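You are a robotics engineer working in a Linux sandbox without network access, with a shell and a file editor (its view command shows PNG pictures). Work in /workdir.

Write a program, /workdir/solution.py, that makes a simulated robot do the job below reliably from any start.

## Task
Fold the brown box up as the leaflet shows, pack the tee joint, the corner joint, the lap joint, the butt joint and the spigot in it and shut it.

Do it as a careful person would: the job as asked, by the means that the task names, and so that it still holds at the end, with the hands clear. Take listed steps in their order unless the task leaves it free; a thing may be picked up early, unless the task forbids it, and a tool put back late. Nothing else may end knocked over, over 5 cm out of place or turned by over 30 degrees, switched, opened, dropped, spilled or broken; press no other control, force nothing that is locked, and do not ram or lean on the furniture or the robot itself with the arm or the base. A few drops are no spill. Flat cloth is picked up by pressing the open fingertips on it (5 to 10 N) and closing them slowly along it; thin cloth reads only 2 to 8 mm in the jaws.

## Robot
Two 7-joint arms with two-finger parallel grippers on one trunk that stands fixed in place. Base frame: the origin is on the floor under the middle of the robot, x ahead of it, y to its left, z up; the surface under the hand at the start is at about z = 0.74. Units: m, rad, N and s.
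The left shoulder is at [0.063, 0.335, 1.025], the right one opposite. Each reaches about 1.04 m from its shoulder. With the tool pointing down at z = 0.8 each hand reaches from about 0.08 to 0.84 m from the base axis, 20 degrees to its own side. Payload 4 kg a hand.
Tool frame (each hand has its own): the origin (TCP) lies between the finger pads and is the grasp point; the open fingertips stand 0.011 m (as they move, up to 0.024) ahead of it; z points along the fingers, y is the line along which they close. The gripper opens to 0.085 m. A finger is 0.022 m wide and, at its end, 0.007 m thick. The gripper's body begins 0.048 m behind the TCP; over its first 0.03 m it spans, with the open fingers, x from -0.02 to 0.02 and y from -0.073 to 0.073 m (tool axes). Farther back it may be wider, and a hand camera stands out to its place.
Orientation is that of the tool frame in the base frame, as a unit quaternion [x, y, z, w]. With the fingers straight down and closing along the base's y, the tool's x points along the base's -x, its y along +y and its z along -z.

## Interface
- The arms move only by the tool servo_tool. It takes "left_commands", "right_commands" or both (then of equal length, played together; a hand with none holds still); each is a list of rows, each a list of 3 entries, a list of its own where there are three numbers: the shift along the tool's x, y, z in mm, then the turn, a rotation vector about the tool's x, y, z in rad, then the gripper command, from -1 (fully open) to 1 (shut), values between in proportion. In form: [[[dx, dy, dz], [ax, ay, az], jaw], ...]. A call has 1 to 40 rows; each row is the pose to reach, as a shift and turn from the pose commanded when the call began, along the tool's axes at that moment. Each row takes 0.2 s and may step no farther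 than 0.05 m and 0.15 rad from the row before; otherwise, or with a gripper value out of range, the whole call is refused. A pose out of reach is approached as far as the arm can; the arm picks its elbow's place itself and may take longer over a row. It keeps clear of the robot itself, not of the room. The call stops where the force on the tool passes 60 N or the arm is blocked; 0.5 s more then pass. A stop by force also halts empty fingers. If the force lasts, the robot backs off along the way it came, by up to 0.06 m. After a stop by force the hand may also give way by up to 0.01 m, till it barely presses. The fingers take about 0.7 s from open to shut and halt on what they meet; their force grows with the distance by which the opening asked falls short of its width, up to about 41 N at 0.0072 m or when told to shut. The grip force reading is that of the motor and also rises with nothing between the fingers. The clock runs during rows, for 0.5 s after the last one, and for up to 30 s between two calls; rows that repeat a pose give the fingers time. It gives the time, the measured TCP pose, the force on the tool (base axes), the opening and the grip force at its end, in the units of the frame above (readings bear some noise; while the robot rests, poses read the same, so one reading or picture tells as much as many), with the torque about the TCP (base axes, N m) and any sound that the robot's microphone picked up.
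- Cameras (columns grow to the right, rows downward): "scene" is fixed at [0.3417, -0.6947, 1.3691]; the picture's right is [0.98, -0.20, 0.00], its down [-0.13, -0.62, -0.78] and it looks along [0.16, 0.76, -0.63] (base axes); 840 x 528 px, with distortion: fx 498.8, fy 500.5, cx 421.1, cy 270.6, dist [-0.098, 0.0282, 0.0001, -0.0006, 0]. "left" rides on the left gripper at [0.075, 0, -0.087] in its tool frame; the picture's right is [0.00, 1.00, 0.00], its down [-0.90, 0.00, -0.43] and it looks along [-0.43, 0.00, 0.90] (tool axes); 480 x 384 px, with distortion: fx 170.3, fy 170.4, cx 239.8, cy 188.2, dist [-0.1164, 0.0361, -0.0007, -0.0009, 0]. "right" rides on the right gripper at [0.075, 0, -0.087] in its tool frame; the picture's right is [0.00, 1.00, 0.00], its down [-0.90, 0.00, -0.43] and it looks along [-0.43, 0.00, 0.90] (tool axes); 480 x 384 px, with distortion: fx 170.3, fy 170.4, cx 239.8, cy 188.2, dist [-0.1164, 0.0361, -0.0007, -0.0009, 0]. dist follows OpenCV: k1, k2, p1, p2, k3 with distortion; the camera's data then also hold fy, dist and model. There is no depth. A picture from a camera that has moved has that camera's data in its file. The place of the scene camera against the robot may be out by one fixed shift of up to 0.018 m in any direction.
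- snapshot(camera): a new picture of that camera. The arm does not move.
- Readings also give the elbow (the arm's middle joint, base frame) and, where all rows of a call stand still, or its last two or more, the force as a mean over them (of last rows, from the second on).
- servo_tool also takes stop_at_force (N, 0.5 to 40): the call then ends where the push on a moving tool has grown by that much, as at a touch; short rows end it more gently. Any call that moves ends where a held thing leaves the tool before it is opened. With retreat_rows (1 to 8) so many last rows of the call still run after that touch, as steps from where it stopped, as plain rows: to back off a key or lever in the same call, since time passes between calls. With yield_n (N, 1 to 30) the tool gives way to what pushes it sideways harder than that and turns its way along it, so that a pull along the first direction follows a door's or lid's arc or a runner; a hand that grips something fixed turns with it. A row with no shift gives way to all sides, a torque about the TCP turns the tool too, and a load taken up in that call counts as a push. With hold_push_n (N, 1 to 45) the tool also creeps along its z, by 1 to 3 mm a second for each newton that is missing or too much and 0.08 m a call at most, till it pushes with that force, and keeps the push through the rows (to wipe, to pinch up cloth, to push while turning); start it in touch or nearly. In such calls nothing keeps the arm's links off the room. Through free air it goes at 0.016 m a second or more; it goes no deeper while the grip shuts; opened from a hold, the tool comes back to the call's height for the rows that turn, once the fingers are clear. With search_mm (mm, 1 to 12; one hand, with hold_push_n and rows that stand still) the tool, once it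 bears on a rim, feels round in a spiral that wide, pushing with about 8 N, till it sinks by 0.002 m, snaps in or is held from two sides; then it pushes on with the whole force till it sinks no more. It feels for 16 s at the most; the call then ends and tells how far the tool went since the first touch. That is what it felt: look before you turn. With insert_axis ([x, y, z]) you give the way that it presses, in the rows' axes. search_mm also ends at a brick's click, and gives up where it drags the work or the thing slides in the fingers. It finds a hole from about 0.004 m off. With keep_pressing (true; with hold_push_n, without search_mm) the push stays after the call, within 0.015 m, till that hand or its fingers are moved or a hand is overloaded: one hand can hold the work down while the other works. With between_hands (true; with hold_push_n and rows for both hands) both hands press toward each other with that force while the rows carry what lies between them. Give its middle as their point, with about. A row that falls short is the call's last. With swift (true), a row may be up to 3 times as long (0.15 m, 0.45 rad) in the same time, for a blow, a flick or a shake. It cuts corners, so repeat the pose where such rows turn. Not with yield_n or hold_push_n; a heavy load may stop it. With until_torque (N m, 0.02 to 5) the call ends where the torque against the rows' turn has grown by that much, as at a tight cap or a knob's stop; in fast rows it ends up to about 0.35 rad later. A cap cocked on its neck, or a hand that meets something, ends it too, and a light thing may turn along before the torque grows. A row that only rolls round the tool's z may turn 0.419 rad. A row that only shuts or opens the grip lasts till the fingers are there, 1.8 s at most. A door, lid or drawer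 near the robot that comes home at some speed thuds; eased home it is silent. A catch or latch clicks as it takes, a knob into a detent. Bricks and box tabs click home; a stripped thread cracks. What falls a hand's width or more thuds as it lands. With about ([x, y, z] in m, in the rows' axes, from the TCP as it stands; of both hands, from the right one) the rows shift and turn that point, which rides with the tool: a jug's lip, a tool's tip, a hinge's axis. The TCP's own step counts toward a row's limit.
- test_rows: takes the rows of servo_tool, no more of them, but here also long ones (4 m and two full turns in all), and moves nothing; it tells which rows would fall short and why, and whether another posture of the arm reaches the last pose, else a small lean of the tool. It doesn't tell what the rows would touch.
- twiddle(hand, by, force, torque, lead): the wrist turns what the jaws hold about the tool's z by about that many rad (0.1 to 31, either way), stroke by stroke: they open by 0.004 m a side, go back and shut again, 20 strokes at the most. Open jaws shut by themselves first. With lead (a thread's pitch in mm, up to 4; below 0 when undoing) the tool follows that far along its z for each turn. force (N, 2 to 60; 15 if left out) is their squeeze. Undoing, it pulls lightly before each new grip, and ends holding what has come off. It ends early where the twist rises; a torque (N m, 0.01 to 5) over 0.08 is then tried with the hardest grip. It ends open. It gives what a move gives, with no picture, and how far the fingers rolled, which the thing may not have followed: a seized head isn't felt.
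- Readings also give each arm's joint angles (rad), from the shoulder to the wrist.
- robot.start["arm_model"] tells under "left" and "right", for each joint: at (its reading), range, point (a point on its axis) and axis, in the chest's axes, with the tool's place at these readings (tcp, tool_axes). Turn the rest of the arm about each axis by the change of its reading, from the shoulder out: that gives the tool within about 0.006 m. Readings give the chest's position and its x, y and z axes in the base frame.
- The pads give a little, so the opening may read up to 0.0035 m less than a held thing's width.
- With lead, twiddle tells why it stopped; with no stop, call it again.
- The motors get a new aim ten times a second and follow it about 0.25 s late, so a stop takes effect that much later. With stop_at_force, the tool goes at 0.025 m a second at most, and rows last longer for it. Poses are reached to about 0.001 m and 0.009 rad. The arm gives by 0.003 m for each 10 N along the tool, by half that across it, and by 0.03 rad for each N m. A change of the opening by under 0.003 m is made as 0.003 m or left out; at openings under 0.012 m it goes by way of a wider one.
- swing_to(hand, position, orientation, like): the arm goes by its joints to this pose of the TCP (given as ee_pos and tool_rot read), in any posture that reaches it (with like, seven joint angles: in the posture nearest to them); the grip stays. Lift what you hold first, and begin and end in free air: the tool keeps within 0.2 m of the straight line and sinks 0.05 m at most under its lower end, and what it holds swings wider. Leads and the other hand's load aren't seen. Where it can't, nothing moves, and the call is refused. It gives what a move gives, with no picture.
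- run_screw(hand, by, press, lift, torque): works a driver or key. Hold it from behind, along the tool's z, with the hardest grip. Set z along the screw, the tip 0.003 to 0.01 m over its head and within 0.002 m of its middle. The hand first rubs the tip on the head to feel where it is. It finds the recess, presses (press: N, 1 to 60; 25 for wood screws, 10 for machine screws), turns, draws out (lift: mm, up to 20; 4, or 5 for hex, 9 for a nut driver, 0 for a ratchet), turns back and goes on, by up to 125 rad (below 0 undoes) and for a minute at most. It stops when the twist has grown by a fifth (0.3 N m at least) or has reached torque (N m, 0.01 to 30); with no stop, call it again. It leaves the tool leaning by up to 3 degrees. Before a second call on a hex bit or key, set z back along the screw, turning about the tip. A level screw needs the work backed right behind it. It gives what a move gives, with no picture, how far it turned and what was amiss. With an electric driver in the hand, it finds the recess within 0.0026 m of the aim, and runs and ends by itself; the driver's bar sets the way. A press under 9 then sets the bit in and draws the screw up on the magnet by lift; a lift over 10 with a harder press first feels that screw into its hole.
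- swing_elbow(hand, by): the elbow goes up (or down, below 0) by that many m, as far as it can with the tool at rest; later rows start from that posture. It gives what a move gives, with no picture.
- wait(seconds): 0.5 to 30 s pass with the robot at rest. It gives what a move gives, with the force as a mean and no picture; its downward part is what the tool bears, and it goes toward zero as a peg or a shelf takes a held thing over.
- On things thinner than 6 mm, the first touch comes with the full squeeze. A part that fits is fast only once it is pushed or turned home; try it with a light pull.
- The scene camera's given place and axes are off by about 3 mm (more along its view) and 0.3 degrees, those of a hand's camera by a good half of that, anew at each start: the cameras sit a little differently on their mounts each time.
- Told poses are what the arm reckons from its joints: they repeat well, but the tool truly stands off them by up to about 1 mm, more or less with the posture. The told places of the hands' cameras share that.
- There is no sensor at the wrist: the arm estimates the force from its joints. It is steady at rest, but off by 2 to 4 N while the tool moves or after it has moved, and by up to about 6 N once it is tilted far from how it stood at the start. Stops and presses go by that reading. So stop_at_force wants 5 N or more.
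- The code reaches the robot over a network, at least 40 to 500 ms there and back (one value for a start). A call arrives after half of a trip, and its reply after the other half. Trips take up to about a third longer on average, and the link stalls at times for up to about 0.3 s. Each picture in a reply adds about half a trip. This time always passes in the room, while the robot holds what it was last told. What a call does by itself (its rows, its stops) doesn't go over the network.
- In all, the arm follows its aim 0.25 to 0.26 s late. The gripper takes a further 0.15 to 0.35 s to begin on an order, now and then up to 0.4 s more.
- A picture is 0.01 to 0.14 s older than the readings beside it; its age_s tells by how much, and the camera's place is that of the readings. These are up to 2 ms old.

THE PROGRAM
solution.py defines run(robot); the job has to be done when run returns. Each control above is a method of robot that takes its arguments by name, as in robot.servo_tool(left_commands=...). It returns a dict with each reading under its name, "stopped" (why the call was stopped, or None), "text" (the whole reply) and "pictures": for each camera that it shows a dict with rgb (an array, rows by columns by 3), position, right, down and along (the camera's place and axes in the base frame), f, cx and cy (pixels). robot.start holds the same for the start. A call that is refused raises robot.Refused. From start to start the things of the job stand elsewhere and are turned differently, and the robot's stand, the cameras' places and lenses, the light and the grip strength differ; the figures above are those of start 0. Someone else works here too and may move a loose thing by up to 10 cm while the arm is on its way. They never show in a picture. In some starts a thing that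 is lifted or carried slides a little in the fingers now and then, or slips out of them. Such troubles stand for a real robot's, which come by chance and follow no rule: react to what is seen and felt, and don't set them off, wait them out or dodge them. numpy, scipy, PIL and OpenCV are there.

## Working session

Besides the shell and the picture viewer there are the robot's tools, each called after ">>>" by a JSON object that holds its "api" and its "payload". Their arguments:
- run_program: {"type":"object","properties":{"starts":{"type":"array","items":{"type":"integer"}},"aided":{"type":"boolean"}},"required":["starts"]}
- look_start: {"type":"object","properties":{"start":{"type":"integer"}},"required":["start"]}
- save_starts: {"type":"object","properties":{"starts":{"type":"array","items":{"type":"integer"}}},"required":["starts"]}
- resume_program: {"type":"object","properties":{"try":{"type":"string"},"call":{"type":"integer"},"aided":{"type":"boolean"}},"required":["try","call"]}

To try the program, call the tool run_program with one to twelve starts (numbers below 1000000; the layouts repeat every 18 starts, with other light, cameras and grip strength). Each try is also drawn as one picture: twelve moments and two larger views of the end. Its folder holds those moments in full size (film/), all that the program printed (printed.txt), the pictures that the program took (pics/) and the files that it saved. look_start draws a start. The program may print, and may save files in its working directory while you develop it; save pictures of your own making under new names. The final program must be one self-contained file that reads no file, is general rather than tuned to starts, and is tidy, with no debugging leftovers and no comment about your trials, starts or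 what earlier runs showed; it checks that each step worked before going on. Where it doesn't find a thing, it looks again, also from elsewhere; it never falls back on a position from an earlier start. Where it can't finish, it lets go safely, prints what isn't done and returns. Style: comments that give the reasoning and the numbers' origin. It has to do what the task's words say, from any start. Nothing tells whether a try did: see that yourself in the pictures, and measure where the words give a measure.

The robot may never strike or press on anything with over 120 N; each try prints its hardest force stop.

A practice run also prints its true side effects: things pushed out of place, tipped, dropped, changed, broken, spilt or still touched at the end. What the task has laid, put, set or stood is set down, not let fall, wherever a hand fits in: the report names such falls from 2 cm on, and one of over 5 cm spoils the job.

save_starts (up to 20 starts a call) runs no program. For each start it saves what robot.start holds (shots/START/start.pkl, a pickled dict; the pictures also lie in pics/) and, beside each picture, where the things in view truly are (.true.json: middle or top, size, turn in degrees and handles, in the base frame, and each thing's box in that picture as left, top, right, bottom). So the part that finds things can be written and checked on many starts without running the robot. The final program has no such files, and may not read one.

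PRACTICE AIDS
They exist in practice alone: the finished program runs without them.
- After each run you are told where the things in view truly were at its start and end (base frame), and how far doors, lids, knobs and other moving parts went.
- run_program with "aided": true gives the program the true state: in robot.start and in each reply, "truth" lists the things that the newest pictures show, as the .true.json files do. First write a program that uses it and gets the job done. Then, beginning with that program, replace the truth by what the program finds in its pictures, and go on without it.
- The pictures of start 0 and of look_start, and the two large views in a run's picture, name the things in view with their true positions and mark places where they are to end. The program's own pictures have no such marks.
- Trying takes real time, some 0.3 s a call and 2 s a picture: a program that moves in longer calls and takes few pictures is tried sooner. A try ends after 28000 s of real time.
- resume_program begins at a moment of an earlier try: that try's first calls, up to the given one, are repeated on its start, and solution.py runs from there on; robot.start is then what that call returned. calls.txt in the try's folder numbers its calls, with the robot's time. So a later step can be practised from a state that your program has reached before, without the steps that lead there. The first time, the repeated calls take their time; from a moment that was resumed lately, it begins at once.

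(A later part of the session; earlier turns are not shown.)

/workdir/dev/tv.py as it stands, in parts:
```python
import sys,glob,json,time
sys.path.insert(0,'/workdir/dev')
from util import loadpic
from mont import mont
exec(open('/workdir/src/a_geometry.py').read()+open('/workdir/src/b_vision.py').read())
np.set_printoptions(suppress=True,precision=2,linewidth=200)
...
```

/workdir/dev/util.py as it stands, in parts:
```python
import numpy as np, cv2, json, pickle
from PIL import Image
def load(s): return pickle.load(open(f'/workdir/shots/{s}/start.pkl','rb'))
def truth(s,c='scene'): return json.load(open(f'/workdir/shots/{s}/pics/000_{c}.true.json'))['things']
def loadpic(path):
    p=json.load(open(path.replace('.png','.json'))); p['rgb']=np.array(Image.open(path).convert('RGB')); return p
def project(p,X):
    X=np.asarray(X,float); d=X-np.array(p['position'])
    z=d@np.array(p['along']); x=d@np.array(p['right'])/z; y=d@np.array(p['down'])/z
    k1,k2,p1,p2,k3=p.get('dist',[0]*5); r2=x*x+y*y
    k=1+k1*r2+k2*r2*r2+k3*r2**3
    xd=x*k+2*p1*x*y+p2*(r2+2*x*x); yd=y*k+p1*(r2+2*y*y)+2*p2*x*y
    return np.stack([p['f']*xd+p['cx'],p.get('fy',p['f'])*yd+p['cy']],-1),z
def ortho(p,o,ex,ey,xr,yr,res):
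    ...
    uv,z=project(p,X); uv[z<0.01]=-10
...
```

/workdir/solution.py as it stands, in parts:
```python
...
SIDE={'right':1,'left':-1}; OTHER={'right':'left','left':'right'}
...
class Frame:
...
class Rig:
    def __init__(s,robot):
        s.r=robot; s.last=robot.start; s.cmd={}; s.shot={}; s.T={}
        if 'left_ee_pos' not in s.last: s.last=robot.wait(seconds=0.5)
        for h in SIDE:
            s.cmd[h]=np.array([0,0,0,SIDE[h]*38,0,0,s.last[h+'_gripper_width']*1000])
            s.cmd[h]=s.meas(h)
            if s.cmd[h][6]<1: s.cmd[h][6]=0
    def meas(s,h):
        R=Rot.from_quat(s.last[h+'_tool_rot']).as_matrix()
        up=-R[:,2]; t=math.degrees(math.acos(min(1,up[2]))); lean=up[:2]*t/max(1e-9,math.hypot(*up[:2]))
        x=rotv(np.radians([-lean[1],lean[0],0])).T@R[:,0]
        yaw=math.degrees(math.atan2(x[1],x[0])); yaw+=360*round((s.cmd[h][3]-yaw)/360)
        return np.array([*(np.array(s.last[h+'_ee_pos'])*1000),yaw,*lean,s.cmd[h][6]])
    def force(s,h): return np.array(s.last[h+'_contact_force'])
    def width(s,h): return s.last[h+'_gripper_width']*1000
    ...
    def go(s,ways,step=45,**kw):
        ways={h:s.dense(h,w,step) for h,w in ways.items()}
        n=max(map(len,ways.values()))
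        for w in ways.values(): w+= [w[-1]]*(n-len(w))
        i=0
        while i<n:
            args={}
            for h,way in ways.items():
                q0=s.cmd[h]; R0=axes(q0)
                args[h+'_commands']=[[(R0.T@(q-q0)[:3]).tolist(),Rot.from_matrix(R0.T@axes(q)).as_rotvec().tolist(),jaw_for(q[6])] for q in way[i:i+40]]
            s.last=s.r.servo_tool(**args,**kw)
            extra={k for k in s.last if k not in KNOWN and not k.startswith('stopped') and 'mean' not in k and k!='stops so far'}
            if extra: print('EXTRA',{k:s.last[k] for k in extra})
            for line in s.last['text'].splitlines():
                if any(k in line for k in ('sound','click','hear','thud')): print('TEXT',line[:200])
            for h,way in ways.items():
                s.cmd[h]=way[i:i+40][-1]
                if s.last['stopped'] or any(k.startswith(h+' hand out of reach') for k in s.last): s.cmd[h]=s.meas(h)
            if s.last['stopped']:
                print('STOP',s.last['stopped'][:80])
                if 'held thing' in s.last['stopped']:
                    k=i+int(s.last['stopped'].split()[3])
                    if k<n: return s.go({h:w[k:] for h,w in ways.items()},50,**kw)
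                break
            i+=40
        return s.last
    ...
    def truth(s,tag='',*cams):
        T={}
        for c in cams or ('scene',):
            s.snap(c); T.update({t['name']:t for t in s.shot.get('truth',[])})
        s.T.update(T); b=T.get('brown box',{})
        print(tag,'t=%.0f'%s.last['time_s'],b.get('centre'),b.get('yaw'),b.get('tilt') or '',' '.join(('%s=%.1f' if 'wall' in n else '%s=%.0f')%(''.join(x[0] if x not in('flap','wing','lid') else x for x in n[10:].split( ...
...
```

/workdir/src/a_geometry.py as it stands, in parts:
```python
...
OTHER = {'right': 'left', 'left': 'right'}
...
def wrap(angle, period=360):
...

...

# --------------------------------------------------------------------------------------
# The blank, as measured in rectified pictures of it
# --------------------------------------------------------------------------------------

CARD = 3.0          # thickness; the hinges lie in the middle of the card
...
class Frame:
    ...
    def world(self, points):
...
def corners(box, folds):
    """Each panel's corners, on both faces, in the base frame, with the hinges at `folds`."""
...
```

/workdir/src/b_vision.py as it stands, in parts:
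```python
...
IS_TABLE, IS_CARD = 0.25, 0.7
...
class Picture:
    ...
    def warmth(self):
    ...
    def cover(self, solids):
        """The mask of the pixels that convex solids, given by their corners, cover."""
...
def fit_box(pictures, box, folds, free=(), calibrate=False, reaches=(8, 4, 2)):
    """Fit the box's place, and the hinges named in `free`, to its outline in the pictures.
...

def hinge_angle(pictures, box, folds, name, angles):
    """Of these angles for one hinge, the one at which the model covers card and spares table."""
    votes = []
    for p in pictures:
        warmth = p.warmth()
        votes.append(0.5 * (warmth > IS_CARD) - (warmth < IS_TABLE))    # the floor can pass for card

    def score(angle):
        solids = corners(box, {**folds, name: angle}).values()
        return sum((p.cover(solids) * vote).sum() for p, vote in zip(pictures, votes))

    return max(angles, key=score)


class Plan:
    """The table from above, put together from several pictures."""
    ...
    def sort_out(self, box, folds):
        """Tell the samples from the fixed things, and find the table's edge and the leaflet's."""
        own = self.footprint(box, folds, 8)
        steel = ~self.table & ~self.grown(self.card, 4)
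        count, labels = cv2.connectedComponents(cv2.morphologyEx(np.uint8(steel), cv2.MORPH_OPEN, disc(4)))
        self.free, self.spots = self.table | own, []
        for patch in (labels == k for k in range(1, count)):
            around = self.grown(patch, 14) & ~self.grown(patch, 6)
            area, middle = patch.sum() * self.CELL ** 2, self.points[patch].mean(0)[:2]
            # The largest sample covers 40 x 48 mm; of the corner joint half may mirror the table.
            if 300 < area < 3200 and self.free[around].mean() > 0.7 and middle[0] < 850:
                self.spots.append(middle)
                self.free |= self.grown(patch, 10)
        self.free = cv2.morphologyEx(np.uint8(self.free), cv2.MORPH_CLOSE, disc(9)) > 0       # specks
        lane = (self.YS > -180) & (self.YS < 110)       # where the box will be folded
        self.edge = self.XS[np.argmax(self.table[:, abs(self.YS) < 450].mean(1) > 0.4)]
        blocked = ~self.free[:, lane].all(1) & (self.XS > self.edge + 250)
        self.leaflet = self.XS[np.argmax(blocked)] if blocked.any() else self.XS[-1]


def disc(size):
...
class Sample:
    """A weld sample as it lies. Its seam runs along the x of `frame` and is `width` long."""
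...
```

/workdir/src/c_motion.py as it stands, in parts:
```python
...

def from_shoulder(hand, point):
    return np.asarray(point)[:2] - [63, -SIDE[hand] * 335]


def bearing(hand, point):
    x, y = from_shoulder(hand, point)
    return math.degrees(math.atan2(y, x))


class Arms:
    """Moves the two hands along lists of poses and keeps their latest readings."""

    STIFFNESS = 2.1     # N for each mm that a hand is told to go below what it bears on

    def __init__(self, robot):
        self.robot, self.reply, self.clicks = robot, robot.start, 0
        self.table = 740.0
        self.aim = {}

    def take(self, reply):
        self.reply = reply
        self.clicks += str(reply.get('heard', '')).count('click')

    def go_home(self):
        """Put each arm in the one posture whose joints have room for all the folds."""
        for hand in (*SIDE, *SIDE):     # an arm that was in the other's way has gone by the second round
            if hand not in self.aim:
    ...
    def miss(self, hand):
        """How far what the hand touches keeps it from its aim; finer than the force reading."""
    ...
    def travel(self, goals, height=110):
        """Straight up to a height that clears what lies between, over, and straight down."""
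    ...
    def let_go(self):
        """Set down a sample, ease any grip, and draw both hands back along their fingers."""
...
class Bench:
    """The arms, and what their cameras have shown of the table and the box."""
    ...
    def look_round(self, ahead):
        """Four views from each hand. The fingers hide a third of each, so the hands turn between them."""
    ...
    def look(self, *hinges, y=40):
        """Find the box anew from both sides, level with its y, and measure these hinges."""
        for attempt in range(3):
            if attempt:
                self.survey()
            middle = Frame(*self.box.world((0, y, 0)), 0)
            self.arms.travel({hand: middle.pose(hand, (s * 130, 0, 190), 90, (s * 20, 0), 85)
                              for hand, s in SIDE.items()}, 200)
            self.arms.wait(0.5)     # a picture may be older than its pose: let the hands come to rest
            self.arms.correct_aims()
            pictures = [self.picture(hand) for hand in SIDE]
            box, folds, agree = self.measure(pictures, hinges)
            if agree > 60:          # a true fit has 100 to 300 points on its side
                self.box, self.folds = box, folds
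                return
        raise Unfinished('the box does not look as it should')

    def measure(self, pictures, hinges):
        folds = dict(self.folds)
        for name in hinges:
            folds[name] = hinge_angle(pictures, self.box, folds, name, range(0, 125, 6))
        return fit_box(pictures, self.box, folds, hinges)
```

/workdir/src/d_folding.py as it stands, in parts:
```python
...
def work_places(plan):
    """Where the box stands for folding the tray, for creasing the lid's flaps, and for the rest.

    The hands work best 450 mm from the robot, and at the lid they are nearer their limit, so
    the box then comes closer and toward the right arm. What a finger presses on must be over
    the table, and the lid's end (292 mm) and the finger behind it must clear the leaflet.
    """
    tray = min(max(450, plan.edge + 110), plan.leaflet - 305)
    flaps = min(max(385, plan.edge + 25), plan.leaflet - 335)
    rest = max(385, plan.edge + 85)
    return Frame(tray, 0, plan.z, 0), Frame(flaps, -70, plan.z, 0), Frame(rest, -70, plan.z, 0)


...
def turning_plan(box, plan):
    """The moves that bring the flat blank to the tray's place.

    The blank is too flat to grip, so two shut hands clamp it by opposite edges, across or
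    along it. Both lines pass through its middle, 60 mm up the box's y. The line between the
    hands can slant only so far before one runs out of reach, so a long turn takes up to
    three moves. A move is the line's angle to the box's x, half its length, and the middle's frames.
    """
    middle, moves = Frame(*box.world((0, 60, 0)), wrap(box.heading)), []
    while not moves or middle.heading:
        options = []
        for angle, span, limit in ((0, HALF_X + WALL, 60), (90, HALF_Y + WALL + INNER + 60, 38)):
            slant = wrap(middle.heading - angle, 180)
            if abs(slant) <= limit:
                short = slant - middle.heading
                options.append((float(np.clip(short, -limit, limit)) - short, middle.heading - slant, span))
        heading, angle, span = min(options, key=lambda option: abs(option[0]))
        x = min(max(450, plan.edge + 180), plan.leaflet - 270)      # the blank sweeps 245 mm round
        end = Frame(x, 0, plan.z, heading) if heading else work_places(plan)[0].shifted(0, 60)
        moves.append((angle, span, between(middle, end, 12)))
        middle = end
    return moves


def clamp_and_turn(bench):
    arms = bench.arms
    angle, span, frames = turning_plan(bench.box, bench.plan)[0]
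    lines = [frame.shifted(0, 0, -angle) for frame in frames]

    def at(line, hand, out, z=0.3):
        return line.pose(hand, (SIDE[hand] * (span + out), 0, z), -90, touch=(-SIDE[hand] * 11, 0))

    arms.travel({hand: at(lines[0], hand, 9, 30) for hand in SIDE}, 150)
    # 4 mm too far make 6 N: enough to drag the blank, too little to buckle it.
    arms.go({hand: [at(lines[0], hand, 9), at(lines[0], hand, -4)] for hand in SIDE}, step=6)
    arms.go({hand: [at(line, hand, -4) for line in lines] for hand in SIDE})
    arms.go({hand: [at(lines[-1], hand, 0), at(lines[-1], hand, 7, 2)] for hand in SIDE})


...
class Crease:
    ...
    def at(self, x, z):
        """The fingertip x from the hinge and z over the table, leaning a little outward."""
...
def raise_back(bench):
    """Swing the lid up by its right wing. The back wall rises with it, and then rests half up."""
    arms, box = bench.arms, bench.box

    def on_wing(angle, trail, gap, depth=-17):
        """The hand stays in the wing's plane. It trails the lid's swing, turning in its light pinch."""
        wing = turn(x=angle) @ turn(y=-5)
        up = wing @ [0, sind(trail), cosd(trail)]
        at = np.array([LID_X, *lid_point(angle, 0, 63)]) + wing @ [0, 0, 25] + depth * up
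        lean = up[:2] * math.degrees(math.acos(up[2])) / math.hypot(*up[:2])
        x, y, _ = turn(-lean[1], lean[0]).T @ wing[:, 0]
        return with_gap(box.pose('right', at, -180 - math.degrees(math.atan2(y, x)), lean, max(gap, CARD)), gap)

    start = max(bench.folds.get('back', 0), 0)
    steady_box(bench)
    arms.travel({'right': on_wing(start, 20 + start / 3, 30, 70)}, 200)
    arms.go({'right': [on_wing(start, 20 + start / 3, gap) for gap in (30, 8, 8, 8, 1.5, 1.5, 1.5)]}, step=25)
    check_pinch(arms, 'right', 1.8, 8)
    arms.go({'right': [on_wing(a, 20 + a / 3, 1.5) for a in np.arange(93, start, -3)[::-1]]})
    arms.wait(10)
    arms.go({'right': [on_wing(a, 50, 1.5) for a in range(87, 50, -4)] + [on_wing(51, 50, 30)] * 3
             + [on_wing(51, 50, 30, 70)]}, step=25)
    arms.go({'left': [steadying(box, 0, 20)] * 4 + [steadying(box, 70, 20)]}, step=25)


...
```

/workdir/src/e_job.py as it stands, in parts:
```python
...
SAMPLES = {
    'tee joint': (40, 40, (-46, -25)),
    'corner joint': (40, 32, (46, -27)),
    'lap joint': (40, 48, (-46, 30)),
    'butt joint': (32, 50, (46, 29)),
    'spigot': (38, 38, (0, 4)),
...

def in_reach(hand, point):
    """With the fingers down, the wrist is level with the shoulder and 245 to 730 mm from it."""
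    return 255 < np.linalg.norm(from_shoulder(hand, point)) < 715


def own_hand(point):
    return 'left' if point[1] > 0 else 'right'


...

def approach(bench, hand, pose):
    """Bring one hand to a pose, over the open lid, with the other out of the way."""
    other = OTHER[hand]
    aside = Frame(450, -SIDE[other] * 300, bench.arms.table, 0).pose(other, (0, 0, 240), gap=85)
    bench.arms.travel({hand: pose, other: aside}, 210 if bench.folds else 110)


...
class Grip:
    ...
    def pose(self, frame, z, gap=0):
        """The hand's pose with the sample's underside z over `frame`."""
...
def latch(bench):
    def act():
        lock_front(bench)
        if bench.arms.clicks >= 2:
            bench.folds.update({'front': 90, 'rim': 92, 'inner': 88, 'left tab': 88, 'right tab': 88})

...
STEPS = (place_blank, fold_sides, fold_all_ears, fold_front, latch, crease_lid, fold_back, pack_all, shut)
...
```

```bash
cd /workdir; sed -i "s/, 'left tab': 88, 'right tab': 88//" src/e_job.py
cat > dev/tail.py <<'E'


# ------------------------------------------------------------------ development only
import pickle, zlib, base64, json, time, traceback
np.set_printoptions(suppress=True, precision=1, linewidth=200)
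class Proxy:
    def __init__(s, robot, n=0): s.r, s.n, s.T, s.start, s.Refused, s.t = robot, n, {}, robot.start, robot.Refused, 0
    def __getattr__(s, name):
        def call(**kw):
            out = getattr(s.r, name)(**kw); s.n += 1; s.t = out.get('time_s', s.t)
            if name == 'snapshot': s.T.update({t['name']: dict(t, n=s.n) for t in out.get('truth', [])})
            if out.get('stopped') and 'stop_at_force' not in kw: print('  STOP', s.n, out['stopped'][:150])
            if out.get('heard'): print('  HEARD', s.n, out['heard'])
            for k in out:
                if 'out of reach' in k: print('  REACH', s.n, k[:30], out[k])
            return out
        return call
NAMES = {'front': 'front wall', 'back': 'back wall', 'rim': 'wall top', 'inner': 'inner wall', 'flap': 'tuck flap', 'left wing': 'left lid wing', 'right wing': 'right lid wing'}
LOG = []
def true_state(R, since):
    b = R.T.get('brown box')
    folds = {k: R.T['brown box ' + NAMES.get(k, k)]['now'] for k in PANELS if 'brown box ' + NAMES.get(k, k) in R.T}
    return b and b['n'] > since and [b['centre'][0] * 1000, b['centre'][1] * 1000, wrap(b['yaw'] + 90), b.get('tilt')], folds
def short(folds): return ' '.join('%s=%.0f' % (''.join(w[0] for w in k.split()) if ' ' in k else k, v) for k, v in folds.items() if abs(v) > 1.5)
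_measure = Bench.measure
def measure(self, pictures, hinges):
    R = self.robot; t = time.process_time(); out = _measure(self, pictures, hinges); box, folds = out[:2]
    tb, tf = true_state(R, R.n - 2)
    print('look %d t=%.0f' % (R.n, R.t), box.origin[:2], '%.1f' % box.heading, ' '.join('%s=%.0f' % (k, folds[k]) for k in hinges), 'n', *out[2:],
          *(('| err', box.origin[:2] - tb[:2], '%.1f' % wrap(box.heading - tb[2]), 'tilt' if tb[3] else '', short(tf)) if tb else ()))
    LOG.append(dict(n=R.n, box=[*self.box.origin, self.box.heading], folds=dict(self.folds), hinges=list(hinges), true_box=tb, true_folds=tf,
                    cams={h: [c.table, c.card, list(c.mount)] for h, c in self.cameras.items()}))
    json.dump(LOG, open('looks.json', 'w'), default=float)
    if CHEAT and tb: return (Frame(tb[0], tb[1], box.origin[2], tb[2]), {**folds, **{k: tf[k] for k in hinges if k in tf}}, 999, *[0] * len(out[3:]))
    return out
Bench.measure = measure
_correct = Arms.correct_aims
def correct(self):
    for h in SIDE:
        d = self.pose(h) - self.aim[h]
        if np.abs(d).max() > 1.5: print('  aim off', h, d)
    _correct(self)
Arms.correct_aims = correct
_survey = Bench.survey
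def survey(self):
    _survey(self); print('survey %d' % self.robot.n, self.box.origin, '%.1f' % self.box.heading, 'edge', self.plan.edge, 'leaflet', self.plan.leaflet, *[np.round(s) for s in self.plan.spots])
Bench.survey = survey
def tell(bench, h, tag='', cam=None):
    a = bench.arms; A = bench.box.axes; R = bench.robot
    if cam: n = R.n; R.snapshot(camera=cam); tb, tf = true_state(R, n)
    print('  ', R.n, tag, h[0], 'miss', a.miss(h) @ A, 'F', a.force(h) @ A, 'w %.1f' % a.width(h), *((tb, short(tf)) if cam else ()))
def save(bench, name):
    p = bench.plan; a = bench.arms
    state = dict(n=bench.robot.n, aim=a.aim, table=a.table, clicks=a.clicks, box=[*bench.box.origin, bench.box.heading], folds=bench.folds,
                 cams={h: c.__dict__ for h, c in bench.cameras.items()}, plan={k: v for k, v in p.__dict__.items() if k != 'points'})
    open('state_%s.z' % name, 'wb').write(zlib.compress(pickle.dumps(state)))
def restore(bench, s):
    a = bench.arms; a.aim, a.table, a.clicks = s['aim'], s['table'], s['clicks']; bench.box, bench.folds = Frame(*s['box']), s['folds']
    for h, c in s['cams'].items(): bench.cameras[h].__dict__.update(c)
    p = bench.plan = Plan.__new__(Plan); p.__dict__.update(s['plan'])
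    p.points = np.stack([*np.meshgrid(p.XS, p.YS, indexing='ij'), np.full((len(p.XS), len(p.YS)), p.z + 6)], -1)
    bench.robot.n = s['n']
    if 'left_ee_pos' not in a.reply: a.wait(0.5)
def run(robot):
    t0 = time.time(); bench = Bench(Proxy(robot)); names = [s.__name__ for s in STEPS]
    if STATE: restore(bench, pickle.loads(zlib.decompress(base64.b64decode(STATE))))
    try:
        for name in (TODO or names[names.index(FIRST) if FIRST else 0:names.index(LAST) + 1 if LAST else None]):
            if bench.box: save(bench, name)
            print('==', name, bench.robot.n, 'real %.0f' % (time.time() - t0)); globals()[name](bench)
        save(bench, 'end')
    except (Unfinished, Hitch, robot.Refused) as trouble:
        print('Not done:', trouble, traceback.format_exc()[-600:] if isinstance(trouble, robot.Refused) else ''); bench.arms.let_go()
    print('real %.0f' % (time.time() - t0))
E
cat > dev/build.py <<'E'
"""build.py [final] | [from=RUN:step] [last=step] [todo=a,b] [cheat=1] [extra=file]"""
import sys,glob,base64,pickle,zlib
o=dict(a.split('=',1) if '=' in a else (a,1) for a in sys.argv[1:])
s=''.join(open(f).read() for f in sorted(glob.glob('/workdir/src/*.py')))
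if 'final' not in o:
    state=first=None
    if 'from' in o:
        run,first=o['from'].split(':'); d=glob.glob('/workdir/runs/%s*'%run)[0]
        raw=open('%s/state_%s.z'%(d,first),'rb').read(); state=base64.b64encode(raw).decode()
        print('resume',d.split('/')[-1],'call',pickle.loads(zlib.decompress(raw))['n'])
    s+=open('/workdir/dev/tail.py').read()
    if 'extra' in o: s+=open('/workdir/dev/'+o['extra']).read()
    s+='\nCHEAT=%r; FIRST=%r; LAST=%r; TODO=%r\nSTATE=%r\n'%(bool(o.get('cheat')),o.get('first',first),o.get('last'),o['todo'].split(',') if 'todo' in o else None,state)
open('/workdir/solution.py','w').write(s); compile(s,'solution.py','exec')
E
cat > dev/mock.py <<'E'
"""dry run: kinematic mock of the robot, checks row limits and reach for the 18 layouts"""
import sys,glob,io,contextlib
sys.path.insert(0,'/workdir/dev')
from util import truth
exec(''.join(open(f).read() for f in sorted(glob.glob('/workdir/src/*.py'))))
import traceback
class Mock:
    class Refused(Exception): pass
    def __init__(s):
        s.P={h:(np.array([500.,-k*200,1000]),np.eye(3)) for h,k in SIDE.items()}; s.w={h:85. for h in SIDE}; s.bad={}; s.rows=0; s.calls=0; s.start=s.reply(); s.yaw={}
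    def reply(s,**k):
        r={'stopped':None,**k}
        for h,(p,R) in s.P.items(): r.update({h+'_ee_pos':p/1000,h+'_tool_rot':Rotation.from_matrix(R).as_quat(),h+'_gripper_width':s.w[h]/1000,h+'_contact_force':[0,0,50]})
        return r
    def swing_to(s,hand,position,orientation,like): s.P[hand]=np.array(position)*1000,Rotation.from_quat(orientation).as_matrix(); return s.reply()
    def wait(s,seconds): s.rows+=seconds*5; return s.reply()
    def servo_tool(s,stop_at_force=None,**k):
        s.calls+=1; assert len({len(v) for v in k.values()})==1; s.rows+=len(list(k.values())[0])+2.5
        where=[f.name for f in traceback.extract_stack() if f.name not in('go','travel','servo_tool','<lambda>','<module>','ensure','act')][-1]
        tr={}
        for key,rows in k.items():
            h=key.split('_')[0]; p0,R0=s.P[h]; assert 0<len(rows)<=40; tr[h]=[]
            for d,r,j in rows:
                p,R=p0+R0@d,R0@Rotation.from_rotvec(r).as_matrix()
                assert np.linalg.norm(p-s.P[h][0])<=50 and Rotation.from_matrix(s.P[h][1].T@R).magnitude()<=0.15,where
                s.P[h]=p,R; s.w[h]=(1-j)*42.5; tr[h].append((p,R))
                dist=np.linalg.norm(p-310*R[:,2]-[63,-SIDE[h]*335,1025])
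                if not 250<dist<725: s.bad[where,h,'reach']=max(s.bad.get((where,h,'reach'),487),round(dist),key=lambda v:abs(v-487))
        for i in range(len(rows)):
            L=[(tr[h][i] if h in tr else s.P[h]) for h in SIDE]
            A,B=[p-np.linspace(60,310,8)[:,None]*R[:,2] for p,R in L]
            d=np.linalg.norm(A[:,None]-B,axis=-1).min()
            if d<100: s.bad[where,'close']=min(s.bad.get((where,'close'),999),round(d))
        return s.reply(heard='click, click')
check_pinch=lambda *a:None
Arms.miss=lambda s,h:np.array([9.,0,0])
_w=Arms.width; Arms.width=lambda s,h:max(_w(s,h),11)
EDGE={}
for n in range(18):
    T={}
    for c in ('scene','left','right'):
        for t in truth(n,c): T[t['name']]=t
    b=T['brown box']; box=Frame(b['centre'][0]*1000,b['centre'][1]*1000,740,wrap(b['yaw']+90))
    edge=min(p[:,0].min() for p in corners(box,{}).values())+5; far=max(p[:,0].max() for p in corners(box,{}).values())+35
    if 'leaflet' in T: far=max(far,T['leaflet']['centre'][0]*1000-110)
    M=Mock(); bench=Bench(M); cur={k:np.array(T[k]['centre'][:2])*1000 for k in SAMPLES}
    def survey(self):
        if self.box is None:
            self.box=box; p=self.plan=Plan.__new__(Plan); p.z=740; p.points=np.stack([*np.meshgrid(p.XS,p.YS,indexing='ij'),np.full((len(p.XS),len(p.YS)),746)],-1)
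            x,y=p.points[...,0],p.points[...,1]; p.table=p.free=(x>edge)&(abs(y)<550)&((x<far)|(abs(y)>260)); p.edge,p.leaflet=edge,far; p.spots=list(cur.values())
        self.look_round(0)
    Bench.survey=survey; Bench.picture=lambda s,h:None
    Bench.measure=lambda s,p,h:(s.box,{**s.folds,**{k:{'back':44,'flap':53,'front':37}.get(k,92) for k in h}},999,0)
    class Patch:
        def __init__(s,p,frame,half): s.f=frame
        def samples(s,*a): return [Sample(Frame(*s.f.origin,np.random.rand()*360),42,42,False)]
    try:
        for step in STEPS: step(bench)
    except Exception as e: traceback.print_exc(limit=-2)
    print(n,'edge %.0f far %.0f'%(edge,far),'moves',len(turning_plan(box,bench.plan)),'parked',sum(any(a!=b) for a,b in zip(cur.values(),bench.plan.spots)),'t %.0f'%(M.rows/5),M.calls,M.bad)
E
time python3 dev/mock.py
```

```text
0 edge 281 far 804 moves 1 parked 2 t 52 23 {}
1 edge 331 far 841 moves 3 parked 4 t 76 41 {}
2 edge 211 far 718 moves 1 parked 2 t 51 23 {}
3 edge 369 far 840 moves 1 parked 2 t 49 23 {}
4 edge 291 far 766 moves 1 parked 1 t 37 14 {}
5 edge 318 far 827 moves 1 parked 2 t 50 23 {}
6 edge 216 far 739 moves 1 parked 2 t 49 23 {}
7 edge 264 far 787 moves 3 parked 2 t 49 23 {}
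8 edge 281 far 801 moves 1 parked 2 t 52 23 {}
9 edge 199 far 715 moves 1 parked 3 t 63 32 {}
10 edge 207 far 718 moves 1 parked 2 t 48 23 {}
11 edge 293 far 817 moves 1 parked 2 t 48 23 {}
12 edge 292 far 799 moves 3 parked 3 t 62 32 {}
13 edge 188 far 704 moves 1 parked 2 t 55 23 {}
14 edge 423 far 777 moves 2 parked 1 t 36 14 {}
15 edge 219 far 718 moves 1 parked 2 t 53 23 {}
16 edge 420 far 774 moves 2 parked 2 t 50 23 {}
17 edge 333 far 856 moves 1 parked 1 t 36 14 {}Traceback (most recent call last):
  File "<string>", line 1209, in place_blank
  File "<string>", line 671, in look
ValueError: too many values to unpack (expected 3)
Traceback (most recent call last):
  File "<string>", line 1209, in place_blank
  File "<string>", line 671, in look
ValueError: too many values to unpack (expected 3)
Traceback (most recent call last):
  File "<string>", line 1209, in place_blank
  File "<string>", line 671, in look
ValueError: too many values to unpack (expected 3)
Traceback (most recent call last):
  File "<string>", line 1209, in place_blank
  File "<string>", line 671, in look
ValueError: too many values to unpack (expected 3)
Traceback (most recent call last):
  File "<string>", line 1209, in place_blank
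  File "<string>", line 671, in look
ValueError: too many values to unpack (expected 3)
Traceback (most recent call last):
  File "<string>", line 1209, in place_blank
  File "<string>", line 671, in look
ValueError: too many values to unpack (expected 3)
Traceback (most recent call last):
  File "<string>", line 1209, in place_blank
  File "<string>", line 671, in look
ValueError: too many values to unpack (expected 3)
Traceback (most recent call last):
  File "<string>", line 1209, in place_blank
  File "<string>", line 671, in look
ValueError: too many values to unpack (expected 3)
Traceback (most recent call last):
  File "<string>", line 1209, in place_blank
  File "<string>", line 671, in look
ValueError: too many values to unpack (expected 3)
Traceback (most recent call last):
  File "<string>", line 1209, in place_blank
  File "<string>", line 671, in look
ValueError: too many values to unpack (expected 3)
Traceback (most recent call last):
  File "<string>", line 1209, in place_blank
  File "<string>", line 671, in look
ValueError: too many values to unpack (expected 3)
Traceback (most recent call last):
  File "<string>", line 1209, in place_blank
  File "<string>", line 671, in look
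ValueError: too many values to unpack (expected 3)
Traceback (most recent call last):
  File "<string>", line 1209, in place_blank
  File "<string>", line 671, in look
ValueError: too many values to unpack (expected 3)
Traceback (most recent call last):
  File "<string>", line 1209, in place_blank
  File "<string>", line 671, in look
ValueError: too many values to unpack (expected 3)
Traceback (most recent call last):
  File "<string>", line 1209, in place_blank
  File "<string>", line 671, in look
ValueError: too many values to unpack (expected 3)
Traceback (most recent call last):
  File "<string>", line 1209, in place_blank
  File "<string>", line 671, in look
ValueError: too many values to unpack (expected 3)
Traceback (most recent call last):
  File "<string>", line 1209, in place_blank
  File "<string>", line 671, in look
ValueError: too many values to unpack (expected 3)
Traceback (most recent call last):
  File "<string>", line 1209, in place_blank
  File "<string>", line 671, in look
ValueError: too many values to unpack (expected 3)

real	0m2.843s
user	0m2.689s
sys	0m0.186s
```

```bash
cd /workdir; python3 - <<'E'
s=open('src/c_motion.py').read()
s=s.replace('''            box, folds, agree = self.measure(pictures, hinges)
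            if agree > 60:          # a true fit has 100 to 300 points on its side
''','''            box, folds, agree, bare = self.measure(pictures, hinges)
            if agree > 60 and bare < 25:      # a true fit has 100 to 300 points on its side
''')
s=s.replace('''        return fit_box(pictures, self.box, folds, hinges)
''','''        box, folds, agree = fit_box(pictures, self.box, folds, hinges)
        return box, folds, agree, bare_share(pictures, box, folds)
''')
open('src/c_motion.py','w').write(s)
s=open('src/b_vision.py').read()
s=s.replace('''def hinge_angle(''','''def bare_share(pictures, box, folds):
    """In how many of a thousand pixels well inside the model's outline the table shows."""
    solids = corners(box, folds).values()
    inside = np.concatenate([p.warmth()[cv2.erode(p.cover(solids), disc(5)) > 0] for p in pictures])
    return round(1000 * np.mean(inside < IS_TABLE))


def hinge_angle(''')
open('src/b_vision.py','w').write(s)
E
time python3 dev/mock.py 2>&1 | cut -c1-420
```

```text
0 edge 281 far 804 moves 1 parked 2 t 544 192 {('lift', 'close'): 82, ('hold_down', 'close'): 92, ('raise_back', 'right', 'reach'): 249, ('shut_lid', 'close'): 92}
1 edge 331 far 841 moves 3 parked 4 t 625 226 {('lift', 'close'): 82, ('hold_down', 'close'): 92, ('raise_back', 'right', 'reach'): 733, ('shut_lid', 'close'): 92}
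2 edge 211 far 718 moves 1 parked 2 t 542 192 {('lift', 'close'): 82, ('hold_down', 'close'): 93, ('raise_back', 'right', 'reach'): 248, ('shut_lid', 'close'): 92}
3 edge 369 far 840 moves 1 parked 2 t 556 198 {('clamp_and_turn', 'left', 'reach'): 758, ('lift', 'close'): 82, ('hold_down', 'close'): 92, ('look', 'right', 'reach'): 732, ('raise_back', 'right', 'reach'): 768, ('shut_lid', 'right', 'reach'): 740, ('shut_lid', 'close'): 92}
4 edge 291 far 766 moves 1 parked 1 t 524 183 {('lift', 'close'): 82, ('hold_down', 'close'): 92, ('raise_back', 'right', 'reach'): 249, ('shut_lid', 'close'): 92}
5 edge 318 far 827 moves 1 parked 2 t 553 198 {('lift', 'close'): 82, ('hold_down', 'close'): 92, ('shut_lid', 'close'): 92}
6 edge 216 far 739 moves 1 parked 2 t 556 192 {('lift', 'close'): 82, ('hold_down', 'close'): 92, ('raise_back', 'right', 'reach'): 249, ('shut_lid', 'close'): 92}
7 edge 264 far 787 moves 3 parked 2 t 583 202 {('lift', 'close'): 82, ('hold_down', 'close'): 92, ('raise_back', 'right', 'reach'): 249, ('shut_lid', 'close'): 92}
8 edge 281 far 801 moves 1 parked 2 t 546 192 {('lift', 'close'): 82, ('hold_down', 'close'): 92, ('raise_back', 'right', 'reach'): 249, ('shut_lid', 'close'): 92}
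9 edge 199 far 715 moves 1 parked 3 t 564 201 {('lift', 'close'): 83, ('hold_down', 'close'): 93, ('raise_back', 'right', 'reach'): 246, ('shut_lid', 'close'): 92}
10 edge 207 far 718 moves 1 parked 2 t 534 192 {('lift', 'close'): 82, ('hold_down', 'close'): 93, ('raise_back', 'right', 'reach'): 247, ('shut_lid', 'close'): 92}
11 edge 293 far 817 moves 1 parked 2 t 537 192 {('lift', 'close'): 82, ('hold_down', 'close'): 92, ('raise_back', 'right', 'reach'): 249, ('shut_lid', 'close'): 92}
12 edge 292 far 799 moves 3 parked 3 t 600 211 {('lift', 'close'): 82, ('hold_down', 'close'): 92, ('raise_back', 'right', 'reach'): 249, ('shut_lid', 'close'): 92}
13 edge 188 far 704 moves 1 parked 2 t 555 198 {('lift', 'close'): 83, ('hold_down', 'close'): 93, ('raise_back', 'right', 'reach'): 249, ('shut_lid', 'close'): 92}
14 edge 423 far 777 moves 2 parked 1 t 561 194 {('lift', 'close'): 82, ('hold_down', 'close'): 92, ('lift', 'right', 'reach'): 757, ('bend', 'right', 'reach'): 735, ('release', 'right', 'reach'): 749, ('look', 'right', 'reach'): 775, ('raise_back', 'right', 'reach'): 818, ('shut_lid', 'right', 'reach'): 788, ('shut_lid', 'close'): 92}
15 edge 219 far 718 moves 1 parked 2 t 548 192 {('lift', 'close'): 82, ('hold_down', 'close'): 93, ('raise_back', 'right', 'reach'): 248, ('shut_lid', 'close'): 92}
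16 edge 420 far 774 moves 2 parked 2 t 583 203 {('lift', 'close'): 82, ('hold_down', 'close'): 92, ('lift', 'right', 'reach'): 754, ('bend', 'right', 'reach'): 732, ('release', 'right', 'reach'): 745, ('look', 'right', 'reach'): 772, ('raise_back', 'right', 'reach'): 815, ('shut_lid', 'right', 'reach'): 785, ('shut_lid', 'close'): 92}
17 edge 333 far 856 moves 1 parked 1 t 532 189 {('lift', 'close'): 82, ('hold_down', 'close'): 92, ('raise_back', 'right', 'reach'): 735, ('shut_lid', 'close'): 92}
real	0m10.126s
user	0m10.147s
sys	0m0.155s
```

```bash
cd /workdir; python3 - <<'E'
s=open('src/d_folding.py').read()
s=s.replace('''    flaps = min(max(385, plan.edge + 25), plan.leaflet - 335)
    rest = max(385, plan.edge + 85)
    return Frame(tray, 0, plan.z, 0), Frame(flaps, -70, plan.z, 0), Frame(rest, -70, plan.z, 0)
''','''    flaps = min(max(390, plan.edge + 25), plan.leaflet - 335)
    rest = max(390, plan.edge + 50)
    return Frame(tray, 0, plan.z, 0), Frame(flaps, -60, plan.z, 0), Frame(rest, -60, plan.z, 0)
''')
a=s.index("    while not moves or middle.heading:"); b=s.index("        x = min(max(450, plan.edge + 180)")
s=s[:a]+'''    while len(moves) < 4 and (middle.heading or not moves):
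        options = []
        for angle, span, limit in ((0, HALF_X + WALL, 60), (90, HALF_Y + WALL + INNER + 60, 38)):
            slant = wrap(middle.heading - angle, 180)
            short, line = slant - middle.heading, Frame(*middle.origin, slant)
            awkward = sum(not in_reach(hand, line.world((s * (span + 20), 0, 0))) for hand, s in SIDE.items())
            heading = float(np.clip(short, -limit, limit)) - short
            options.append((abs(slant) > limit + 12, awkward, abs(heading), heading, -short, span))
        *_, heading, angle, span = min(options)
'''+s[b:]
s=s.replace("arms.travel({'right': on_wing(start, 20 + start / 3, 30, 70)}, 200)","arms.travel({'right': on_wing(start, 20 + start / 3, 30, 35)}, 130)")
s=s.replace("+ [on_wing(51, 50, 30, 70)]}, step=25)","+ [on_wing(51, 50, 30, 35)]}, step=25)")
s=s.replace("arms.travel({hand: at(lines[0], hand, 9, 30) for hand in SIDE}, 150)","arms.travel({hand: at(lines[0], hand, 9, 30) for hand in SIDE})")
open('src/d_folding.py','w').write(s)
s=open('src/e_job.py').read()
a=s.index("def in_reach("); b=s.index("def own_hand")
f=s[a:b]; s=s[:a]+s[b:]
open('src/e_job.py','w').write(s)
s=open('src/c_motion.py').read()
s=s.replace("class Arms:",f+"class Arms:")
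open('src/c_motion.py','w').write(s)
s=open('dev/mock.py').read()
s=s.replace("    if 'leaflet' in T","    edge={3:385,14:332,16:335}.get(n,edge)\n    if 'leaflet' in T").replace("if d<100","if d<82")
open('dev/mock.py','w').write(s)
E
time python3 dev/mock.py 2>&1 | cut -c1-420
```

```text
0 edge 281 far 804 moves 1 parked 2 t 542 192 {('lift', 'close'): 82, ('look', 'right', 'reach'): 732}
1 edge 331 far 841 moves 3 parked 4 t 623 220 {('lift', 'close'): 82, ('look', 'right', 'reach'): 732}
2 edge 211 far 718 moves 1 parked 2 t 544 192 {}
3 edge 385 far 840 moves 2 parked 2 t 575 203 {('lift', 'close'): 81, ('lift', 'right', 'reach'): 730, ('look', 'right', 'reach'): 749, ('raise_back', 'right', 'reach'): 725, ('shut_lid', 'right', 'reach'): 727}
4 edge 291 far 766 moves 1 parked 1 t 526 183 {('lift', 'close'): 82, ('look', 'right', 'reach'): 732}
5 edge 318 far 827 moves 1 parked 2 t 540 192 {('lift', 'close'): 82, ('look', 'right', 'reach'): 732}
6 edge 216 far 739 moves 1 parked 2 t 553 192 {('look', 'right', 'reach'): 732}
7 edge 264 far 787 moves 3 parked 2 t 592 202 {('lift', 'close'): 82, ('look', 'right', 'reach'): 732}
8 edge 281 far 801 moves 1 parked 2 t 541 192 {('lift', 'close'): 82, ('look', 'right', 'reach'): 732}
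9 edge 199 far 715 moves 1 parked 3 t 550 201 {}
10 edge 207 far 718 moves 1 parked 2 t 534 192 {}
11 edge 293 far 817 moves 1 parked 2 t 536 192 {('lift', 'close'): 82, ('look', 'right', 'reach'): 732}
12 edge 292 far 799 moves 3 parked 3 t 601 211 {('lift', 'close'): 82, ('look', 'right', 'reach'): 732}
13 edge 188 far 704 moves 1 parked 2 t 567 198 {}
14 edge 332 far 777 moves 2 parked 1 t 544 188 {('lift', 'close'): 82, ('look', 'right', 'reach'): 732}
15 edge 219 far 718 moves 1 parked 2 t 542 192 {('look', 'right', 'reach'): 725}
16 edge 335 far 774 moves 2 parked 2 t 564 197 {('lift', 'close'): 82, ('look', 'right', 'reach'): 732}
17 edge 333 far 856 moves 1 parked 0 t 502 174 {('lift', 'close'): 82, ('look', 'right', 'reach'): 732}
real	0m9.361s
user	0m9.407s
sys	0m0.148s
```

```bash
cd /workdir; python3 - <<'E'
s=open('dev/tail.py').read()
s=s.replace("    if CHEAT and tb: return (Frame(tb[0], tb[1], box.origin[2], tb[2]), {","""    if CHEAT and tb:
        if np.linalg.norm(box.origin[:2] - tb[:2]) > 3 or abs(wrap(box.heading - tb[2])) > 1.3: box = Frame(tb[0], tb[1], box.origin[2], tb[2]); print('  CHEAT')
        return (box, {""")
open('dev/tail.py','w').write(s)
E
python3 dev/build.py cheat=1; grep -h "brown box" shots/*/pics/*.true.json | head -0; python3 - <<'E'
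import json,glob
N=set()
for f in glob.glob('/workdir/shots/*/pics/*.true.json'):
    N|={t['name'] for t in json.load(open(f))['things']}
print(N)
E
```

```text
{'brown box left front ear', 'corner joint', 'brown box front wall', 'brown box back wall', 'brown box right lid wing', 'brown box right back ear', 'brown box lid', 'brown box inside', 'butt joint', 'brown box left back ear', 'brown box right front ear', 'lap joint', 'leaflet', 'brown box wall top', 'brown box', 'tee joint', 'spigot', 'brown box right side', 'brown box left lid wing', 'brown box inner wall', 'brown box left side', 'brown box lid flap'}
```

```bash
cd /workdir; sed -i "s/'flap': 'tuck flap'/'flap': 'lid flap'/" dev/tail.py; python3 dev/build.py cheat=1
```

```text
(no output)
```

>>> {"api": "run_program", "payload": {"starts": [18,19], "aided": true}}

```text
start 18: the program ran to its end; ended at 81 s after 35 calls; force stops 0; side effects: none; picture: runs/052_start18/film.png
truly, at the start (base frame, m): brown box middle [0.466, 0.001, 0.741], turned -76.0 degrees; tee joint middle [0.466, 0.427, 0.75], turned 27.0 degrees; brown box inside top [0.468, 0.001, 0.743], turned -76.0 degrees; corner joint middle [0.557, 0.215, 0.75], turned -56.0 degrees; lap joint middle [0.472, 0.324, 0.748], turned 4.0 degrees; butt joint middle [0.445, -0.353, 0.747], turned -83.0 degrees; spigot middle [0.453, -0.209, 0.75], turned -157.0 degrees; brown box right side middle [0.497, -0.121, 0.741], turned to 0.0 degrees (shut 90.0, open 0.0); brown box right back ear middle [0.589, -0.097, 0.741], turned to 0.0 degrees (shut 90.0, open 0.0); brown box right front ear middle [0.402, -0.145, 0.741], turned to -0.0 degrees (shut 90.0, open 0.0); brown box back wall middle [0.559, 0.024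, 0.741], turned to -0.0 degrees (shut 90.0, open 0.0); brown box right lid wing middle [0.678, -0.064, 0.741], turned to 0.0 degrees (shut 90.0, open 0.0); brown box front wall middle [0.373, -0.023, 0.741], turned to -0.0 degrees (shut 90.0, open 0.0); brown box left back ear middle [0.527, 0.146, 0.741], turned to 0.0 degrees (shut 90.0, open 0.0); brown box wall top middle [0.347, -0.029, 0.741], turned to -0.0 degrees (shut 90.0, open 0.0); brown box left lid wing middle [0.621, 0.159, 0.741], turned to 0.0 degrees (shut 90.0, open 0.0)
truly, at the end (base frame, m): brown box middle [0.466, 0.001, 0.741], turned -76.0 degrees; tee joint middle [0.466, 0.427, 0.75], turned 27.0 degrees; brown box inside top [0.468, 0.001, 0.743], turned -76.0 degrees; corner joint middle [0.557, 0.215, 0.75], turned -56.0 degrees; lap joint middle [0.472, 0.324, 0.748], turned 4.0 degrees; butt joint middle [0.445, -0.353, 0.747], turned -83.0 degrees; spigot middle [0.505, -0.278, 0.75], turned -157.0 degrees; brown box right lid wing middle [0.678, -0.064, 0.742], turned to 0.0 degrees (shut 90.0, open 0.0); brown box right back ear middle [0.589, -0.097, 0.742], turned to 0.0 degrees (shut 90.0, open 0.0); brown box lid middle [0.647, 0.047, 0.742], turned to -0.0 degrees (shut 90.0, open 0.0); brown box back wall middle [0.559, 0.024, 0.742], turned to 0.0 degrees (shut 90.0, open 0.0); brown box right side middle [0.497, -0.121, 0.742], turned to 0.0 degrees (shut 90.0, open 0.0); brown box lid flap middle [0.73, 0.068, 0.741], turned to -0.0 degrees (shut 90.0, open 0.0); brown box left lid wing middle [0.621, 0.159, 0.742], turned to 0.0 degrees (shut 90.0, open 0.0); leaflet middle [0.899, 0.057, 0.873], turned -92.0 degrees; brown box left back ear middle [0.527, 0.146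, 0.742], turned to 0.0 degrees (shut 90.0, open 0.0)
truly, parts that move: brown box right side turns from 90 (shut) to 0 (open) degrees: 0 at the start, 0 to 0 on the way, 0 at the end; brown box right back ear turns from 90 (shut) to 0 (open) degrees: 0 at the start, 0 to 0 on the way, 0 at the end; brown box right front ear turns from 90 (shut) to 0 (open) degrees: -0 at the start, -0 to -0 on the way, -0 at the end; brown box back wall turns from 90 (shut) to 0 (open) degrees: -0 at the start, -0 to -0 on the way, 0 at the end; brown box right lid wing turns from 90 (shut) to 0 (open) degrees: 0 at the start, 0 to 0 on the way, 0 at the end; brown box front wall turns from 90 (shut) to 0 (open) degrees: -0 at the start, -0 to -0 on the way, -0 at the end; brown box left back ear turns from 90 (shut) to 0 (open) degrees: 0 at the start, 0 to 0 on the way, 0 at the end; brown box wall top turns from 90 (shut) to 0 (open) degrees: -0 at the start, -0 to -0 on the way, -0 at the end
== place_blank 0 real 0
survey 17 [465.8   1.4 739.9] 14.2 edge 285.0 leaflet 790.0 [ 446. -353.] [ 453. -204.] [468. 426.] [475. 329.] [560. 218.] [ 815. -583.] [821. 586.]
  REACH 30 left hand out of reach, approa row 15 (row 15: joint 4 at its end (1 is at the shoulder); short by 0.034 m and 0.14 rad)
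While making room: the left hand cannot reach its aim
  REACH 32 left hand out of reach, approa row 6 (row 6: joint 4 at its end (1 is at the shoulder); short by 0.009 m and 0.0 rad)
The left hand is not clear: the left hand cannot reach its aim
  REACH 33 left hand out of reach, approa row 1 (row 1: joint 4 at its end (1 is at the shoulder); short by 0.034 m and 0.0 rad)
Not done: the left hand cannot reach its aim 
  REACH 35 left hand out of reach, approa row 6 (row 6: joint 4 at its end (1 is at the shoulder); short by 0.008 m and 0.0 rad)
The left hand is not clear: the left hand cannot reach its aim
real 127

start 19: the program ran to its end; ended at 146 s after 71 calls; force stops 0; side effects: none; picture: runs/052_start19/film.png
truly, at the start (base frame, m): brown box middle [0.611, 0.029, 0.741], turned 55.0 degrees; tee joint middle [0.507, 0.435, 0.75], turned 61.0 degrees; brown box inside top [0.61, 0.03, 0.743], turned 55.0 degrees; corner joint middle [0.697, 0.216, 0.75], turned 87.0 degrees; lap joint middle [0.495, 0.316, 0.748], turned 30.0 degrees; butt joint middle [0.416, -0.203, 0.747], turned 18.0 degrees; spigot middle [0.483, -0.177, 0.75], turned -3.0 degrees; brown box left side middle [0.54, -0.074, 0.741], turned to 0.0 degrees (shut 90.0, open 0.0); brown box left front ear middle [0.62, -0.129, 0.741], turned to -0.0 degrees (shut 90.0, open 0.0); brown box right lid wing middle [0.521, 0.231, 0.741], turned to 0.0 degrees (shut 90.0, open 0.0); brown box left back ear middle [0.462, -0.02, 0.741], turned to 0.0 degrees (shut 90.0, open 0.0); brown box right back ear middle [0.604, 0.187, 0.741], turned to 0.0 degrees (shut 90.0, open 0.0); brown box lid flap middle [0.387, 0.184, 0.741], turned to 0.0 degrees (shut 90.0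, open 0.0); brown box front wall middle [0.69, -0.025, 0.741], turned to -0.0 degrees (shut 90.0, open 0.0); brown box wall top middle [0.713, -0.041, 0.741], turned to -0.0 degrees (shut 90.0, open 0.0); brown box lid middle [0.458, 0.135, 0.741], turned to 0.0 degrees (shut 90.0, open 0.0)
truly, at the end (base frame, m): brown box middle [0.611, 0.029, 0.741], turned 55.0 degrees; tee joint middle [0.507, 0.435, 0.75], turned 61.0 degrees; brown box inside top [0.61, 0.03, 0.743], turned 55.0 degrees; corner joint middle [0.699, 0.257, 0.75], turned 87.0 degrees; lap joint middle [0.486, 0.34, 0.748], turned 33.0 degrees; butt joint middle [0.397, -0.296, 0.747], turned 18.0 degrees; spigot middle [0.49, -0.32, 0.75], turned -2.0 degrees; brown box right side middle [0.683, 0.133, 0.742], turned to 0.0 degrees (shut 90.0, open 0.0); brown box back wall middle [0.532, 0.084, 0.742], turned to 0.0 degrees (shut 90.0, open 0.0); brown box front wall middle [0.69, -0.025, 0.742], turned to -0.0 degrees (shut 90.0, open 0.0); brown box right back ear middle [0.604, 0.187, 0.742], turned to 0.0 degrees (shut 90.0, open 0.0); brown box right front ear middle [0.763, 0.077, 0.742], turned to -0.0 degrees (shut 90.0, open 0.0); brown box wall top middle [0.713, -0.041, 0.742], turned to -0.0 degrees (shut 90.0, open 0.0); brown box inner wall middle [0.735, -0.056, 0.741], turned to -0.0 degrees (shut 90.0, open 0.0); brown box left side middle [0.54, -0.074, 0.742], turned to 0.0 degrees (shut 90.0, open 0.0); brown box lid middle [0.458, 0.135, 0.742], turned to -0.0 degrees (shut 90.0, open 0.0)
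truly, parts that move: brown box left side turns from 90 (shut) to 0 (open) degrees: 0 at the start, 0 to 0 on the way, 0 at the end; brown box left front ear turns from 90 (shut) to 0 (open) degrees: -0 at the start, -0 to -0 on the way, -0 at the end; brown box right lid wing turns from 90 (shut) to 0 (open) degrees: 0 at the start, 0 to 0 on the way, 0 at the end; brown box left back ear turns from 90 (shut) to 0 (open) degrees: 0 at the start, 0 to 0 on the way, 0 at the end; brown box right back ear turns from 90 (shut) to 0 (open) degrees: 0 at the start, 0 to 0 on the way, 0 at the end; brown box lid flap turns from 90 (shut) to 0 (open) degrees: 0 at the start, 0 to 0 on the way, -0 at the end; brown box front wall turns from 90 (shut) to 0 (open) degrees: -0 at the start, -0 to -0 on the way, -0 at the end; brown box wall top turns from 90 (shut) to 0 (open) degrees: -0 at the start, -0 to -0 on the way, -0 at the end
== place_blank 0 real 0
survey 17 [611.1  29.5 739.8] 145.5 edge 335.0 leaflet 832.5 [ 417. -203.] [ 485. -173.] [496. 320.] [508. 435.] [699. 217.] [827. 591.]
  REACH 66 right hand out of reach, appro row 14 (row 14: joint 4 at its end (1 is at the shoulder); short by 0.009 m and 0.035 rad)
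While making room: the right hand cannot reach its aim
  REACH 67 right hand out of reach, appro row 6 (row 6: joint 4 at its end (1 is at the shoulder); short by 0.008 m and 0.0 rad)
The right hand is not clear: the right hand cannot reach its aim
  REACH 68 left hand out of reach, approa row 15 (row 15: the arm would meet the other arm; short by 0.012 m and 0.07 rad)
The left hand is not clear: the left hand cannot reach its aim
  REACH 69 right hand out of reach, appro row 1 (row 1: the arm would meet the other arm; short by 0.038 m and 0.0 rad)
Not done: the right hand cannot reach its aim 
  REACH 70 right hand out of reach, appro row 7 (row 7: joint 4 at its end (1 is at the shoulder); short by 0.018 m and 0.0 rad)
The right hand is not clear: the right hand cannot reach its aim
  REACH 71 left hand out of reach, approa row 7 (row 7: joint 6, 7 at its end (1 is at the shoulder); short by 0.013 m and 0.0 rad)
The left hand is not clear: the left hand cannot reach its aim
real 200
```

```bash
cd /workdir; python3 - <<'E'
s=open('src/b_vision.py').read()
s=s.replace("""            if 300 < area < 3200 and self.free[around].mean() > 0.7 and middle[0] < 850:
""","""            if 300 < area < 3200 and self.free[around].mean() > 0.7 and in_reach(own_hand(middle), middle, 0):
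""")
open('src/b_vision.py','w').write(s)
s=open('src/c_motion.py').read()
a=s.index("def from_shoulder"); b=s.index("class Arms:")
s=s[:a]+s[b:]
open('src/c_motion.py','w').write(s)
s=open('src/e_job.py').read()
a=s.index("def own_hand"); b=s.index("def approach")
s=s[:a]+s[b:]
open('src/e_job.py','w').write(s)
s=open('src/a_geometry.py').read()
s=s.replace('''

# --------------------------------------------------------------------------------------
# The blank''','''

def from_shoulder(hand, point):
    return np.asarray(point)[:2] - [63, -SIDE[hand] * 335]


def bearing(hand, point):
    x, y = from_shoulder(hand, point)
    return math.degrees(math.atan2(y, x))


def in_reach(hand, point, nearest=255):
    """With the fingers down, the wrist is level with the shoulder and 245 to 730 mm from it."""
    return nearest < np.linalg.norm(from_shoulder(hand, point)) < 715


def own_hand(point):
    return 'left' if point[1] > 0 else 'right'


def hand_for(point):
    return own_hand(point) if in_reach(own_hand(point), point) else OTHER[own_hand(point)]


# --------------------------------------------------------------------------------------
# The blank''')
open('src/a_geometry.py','w').write(s)
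E
python3 dev/build.py cheat=1
```

```text
(no output)
```

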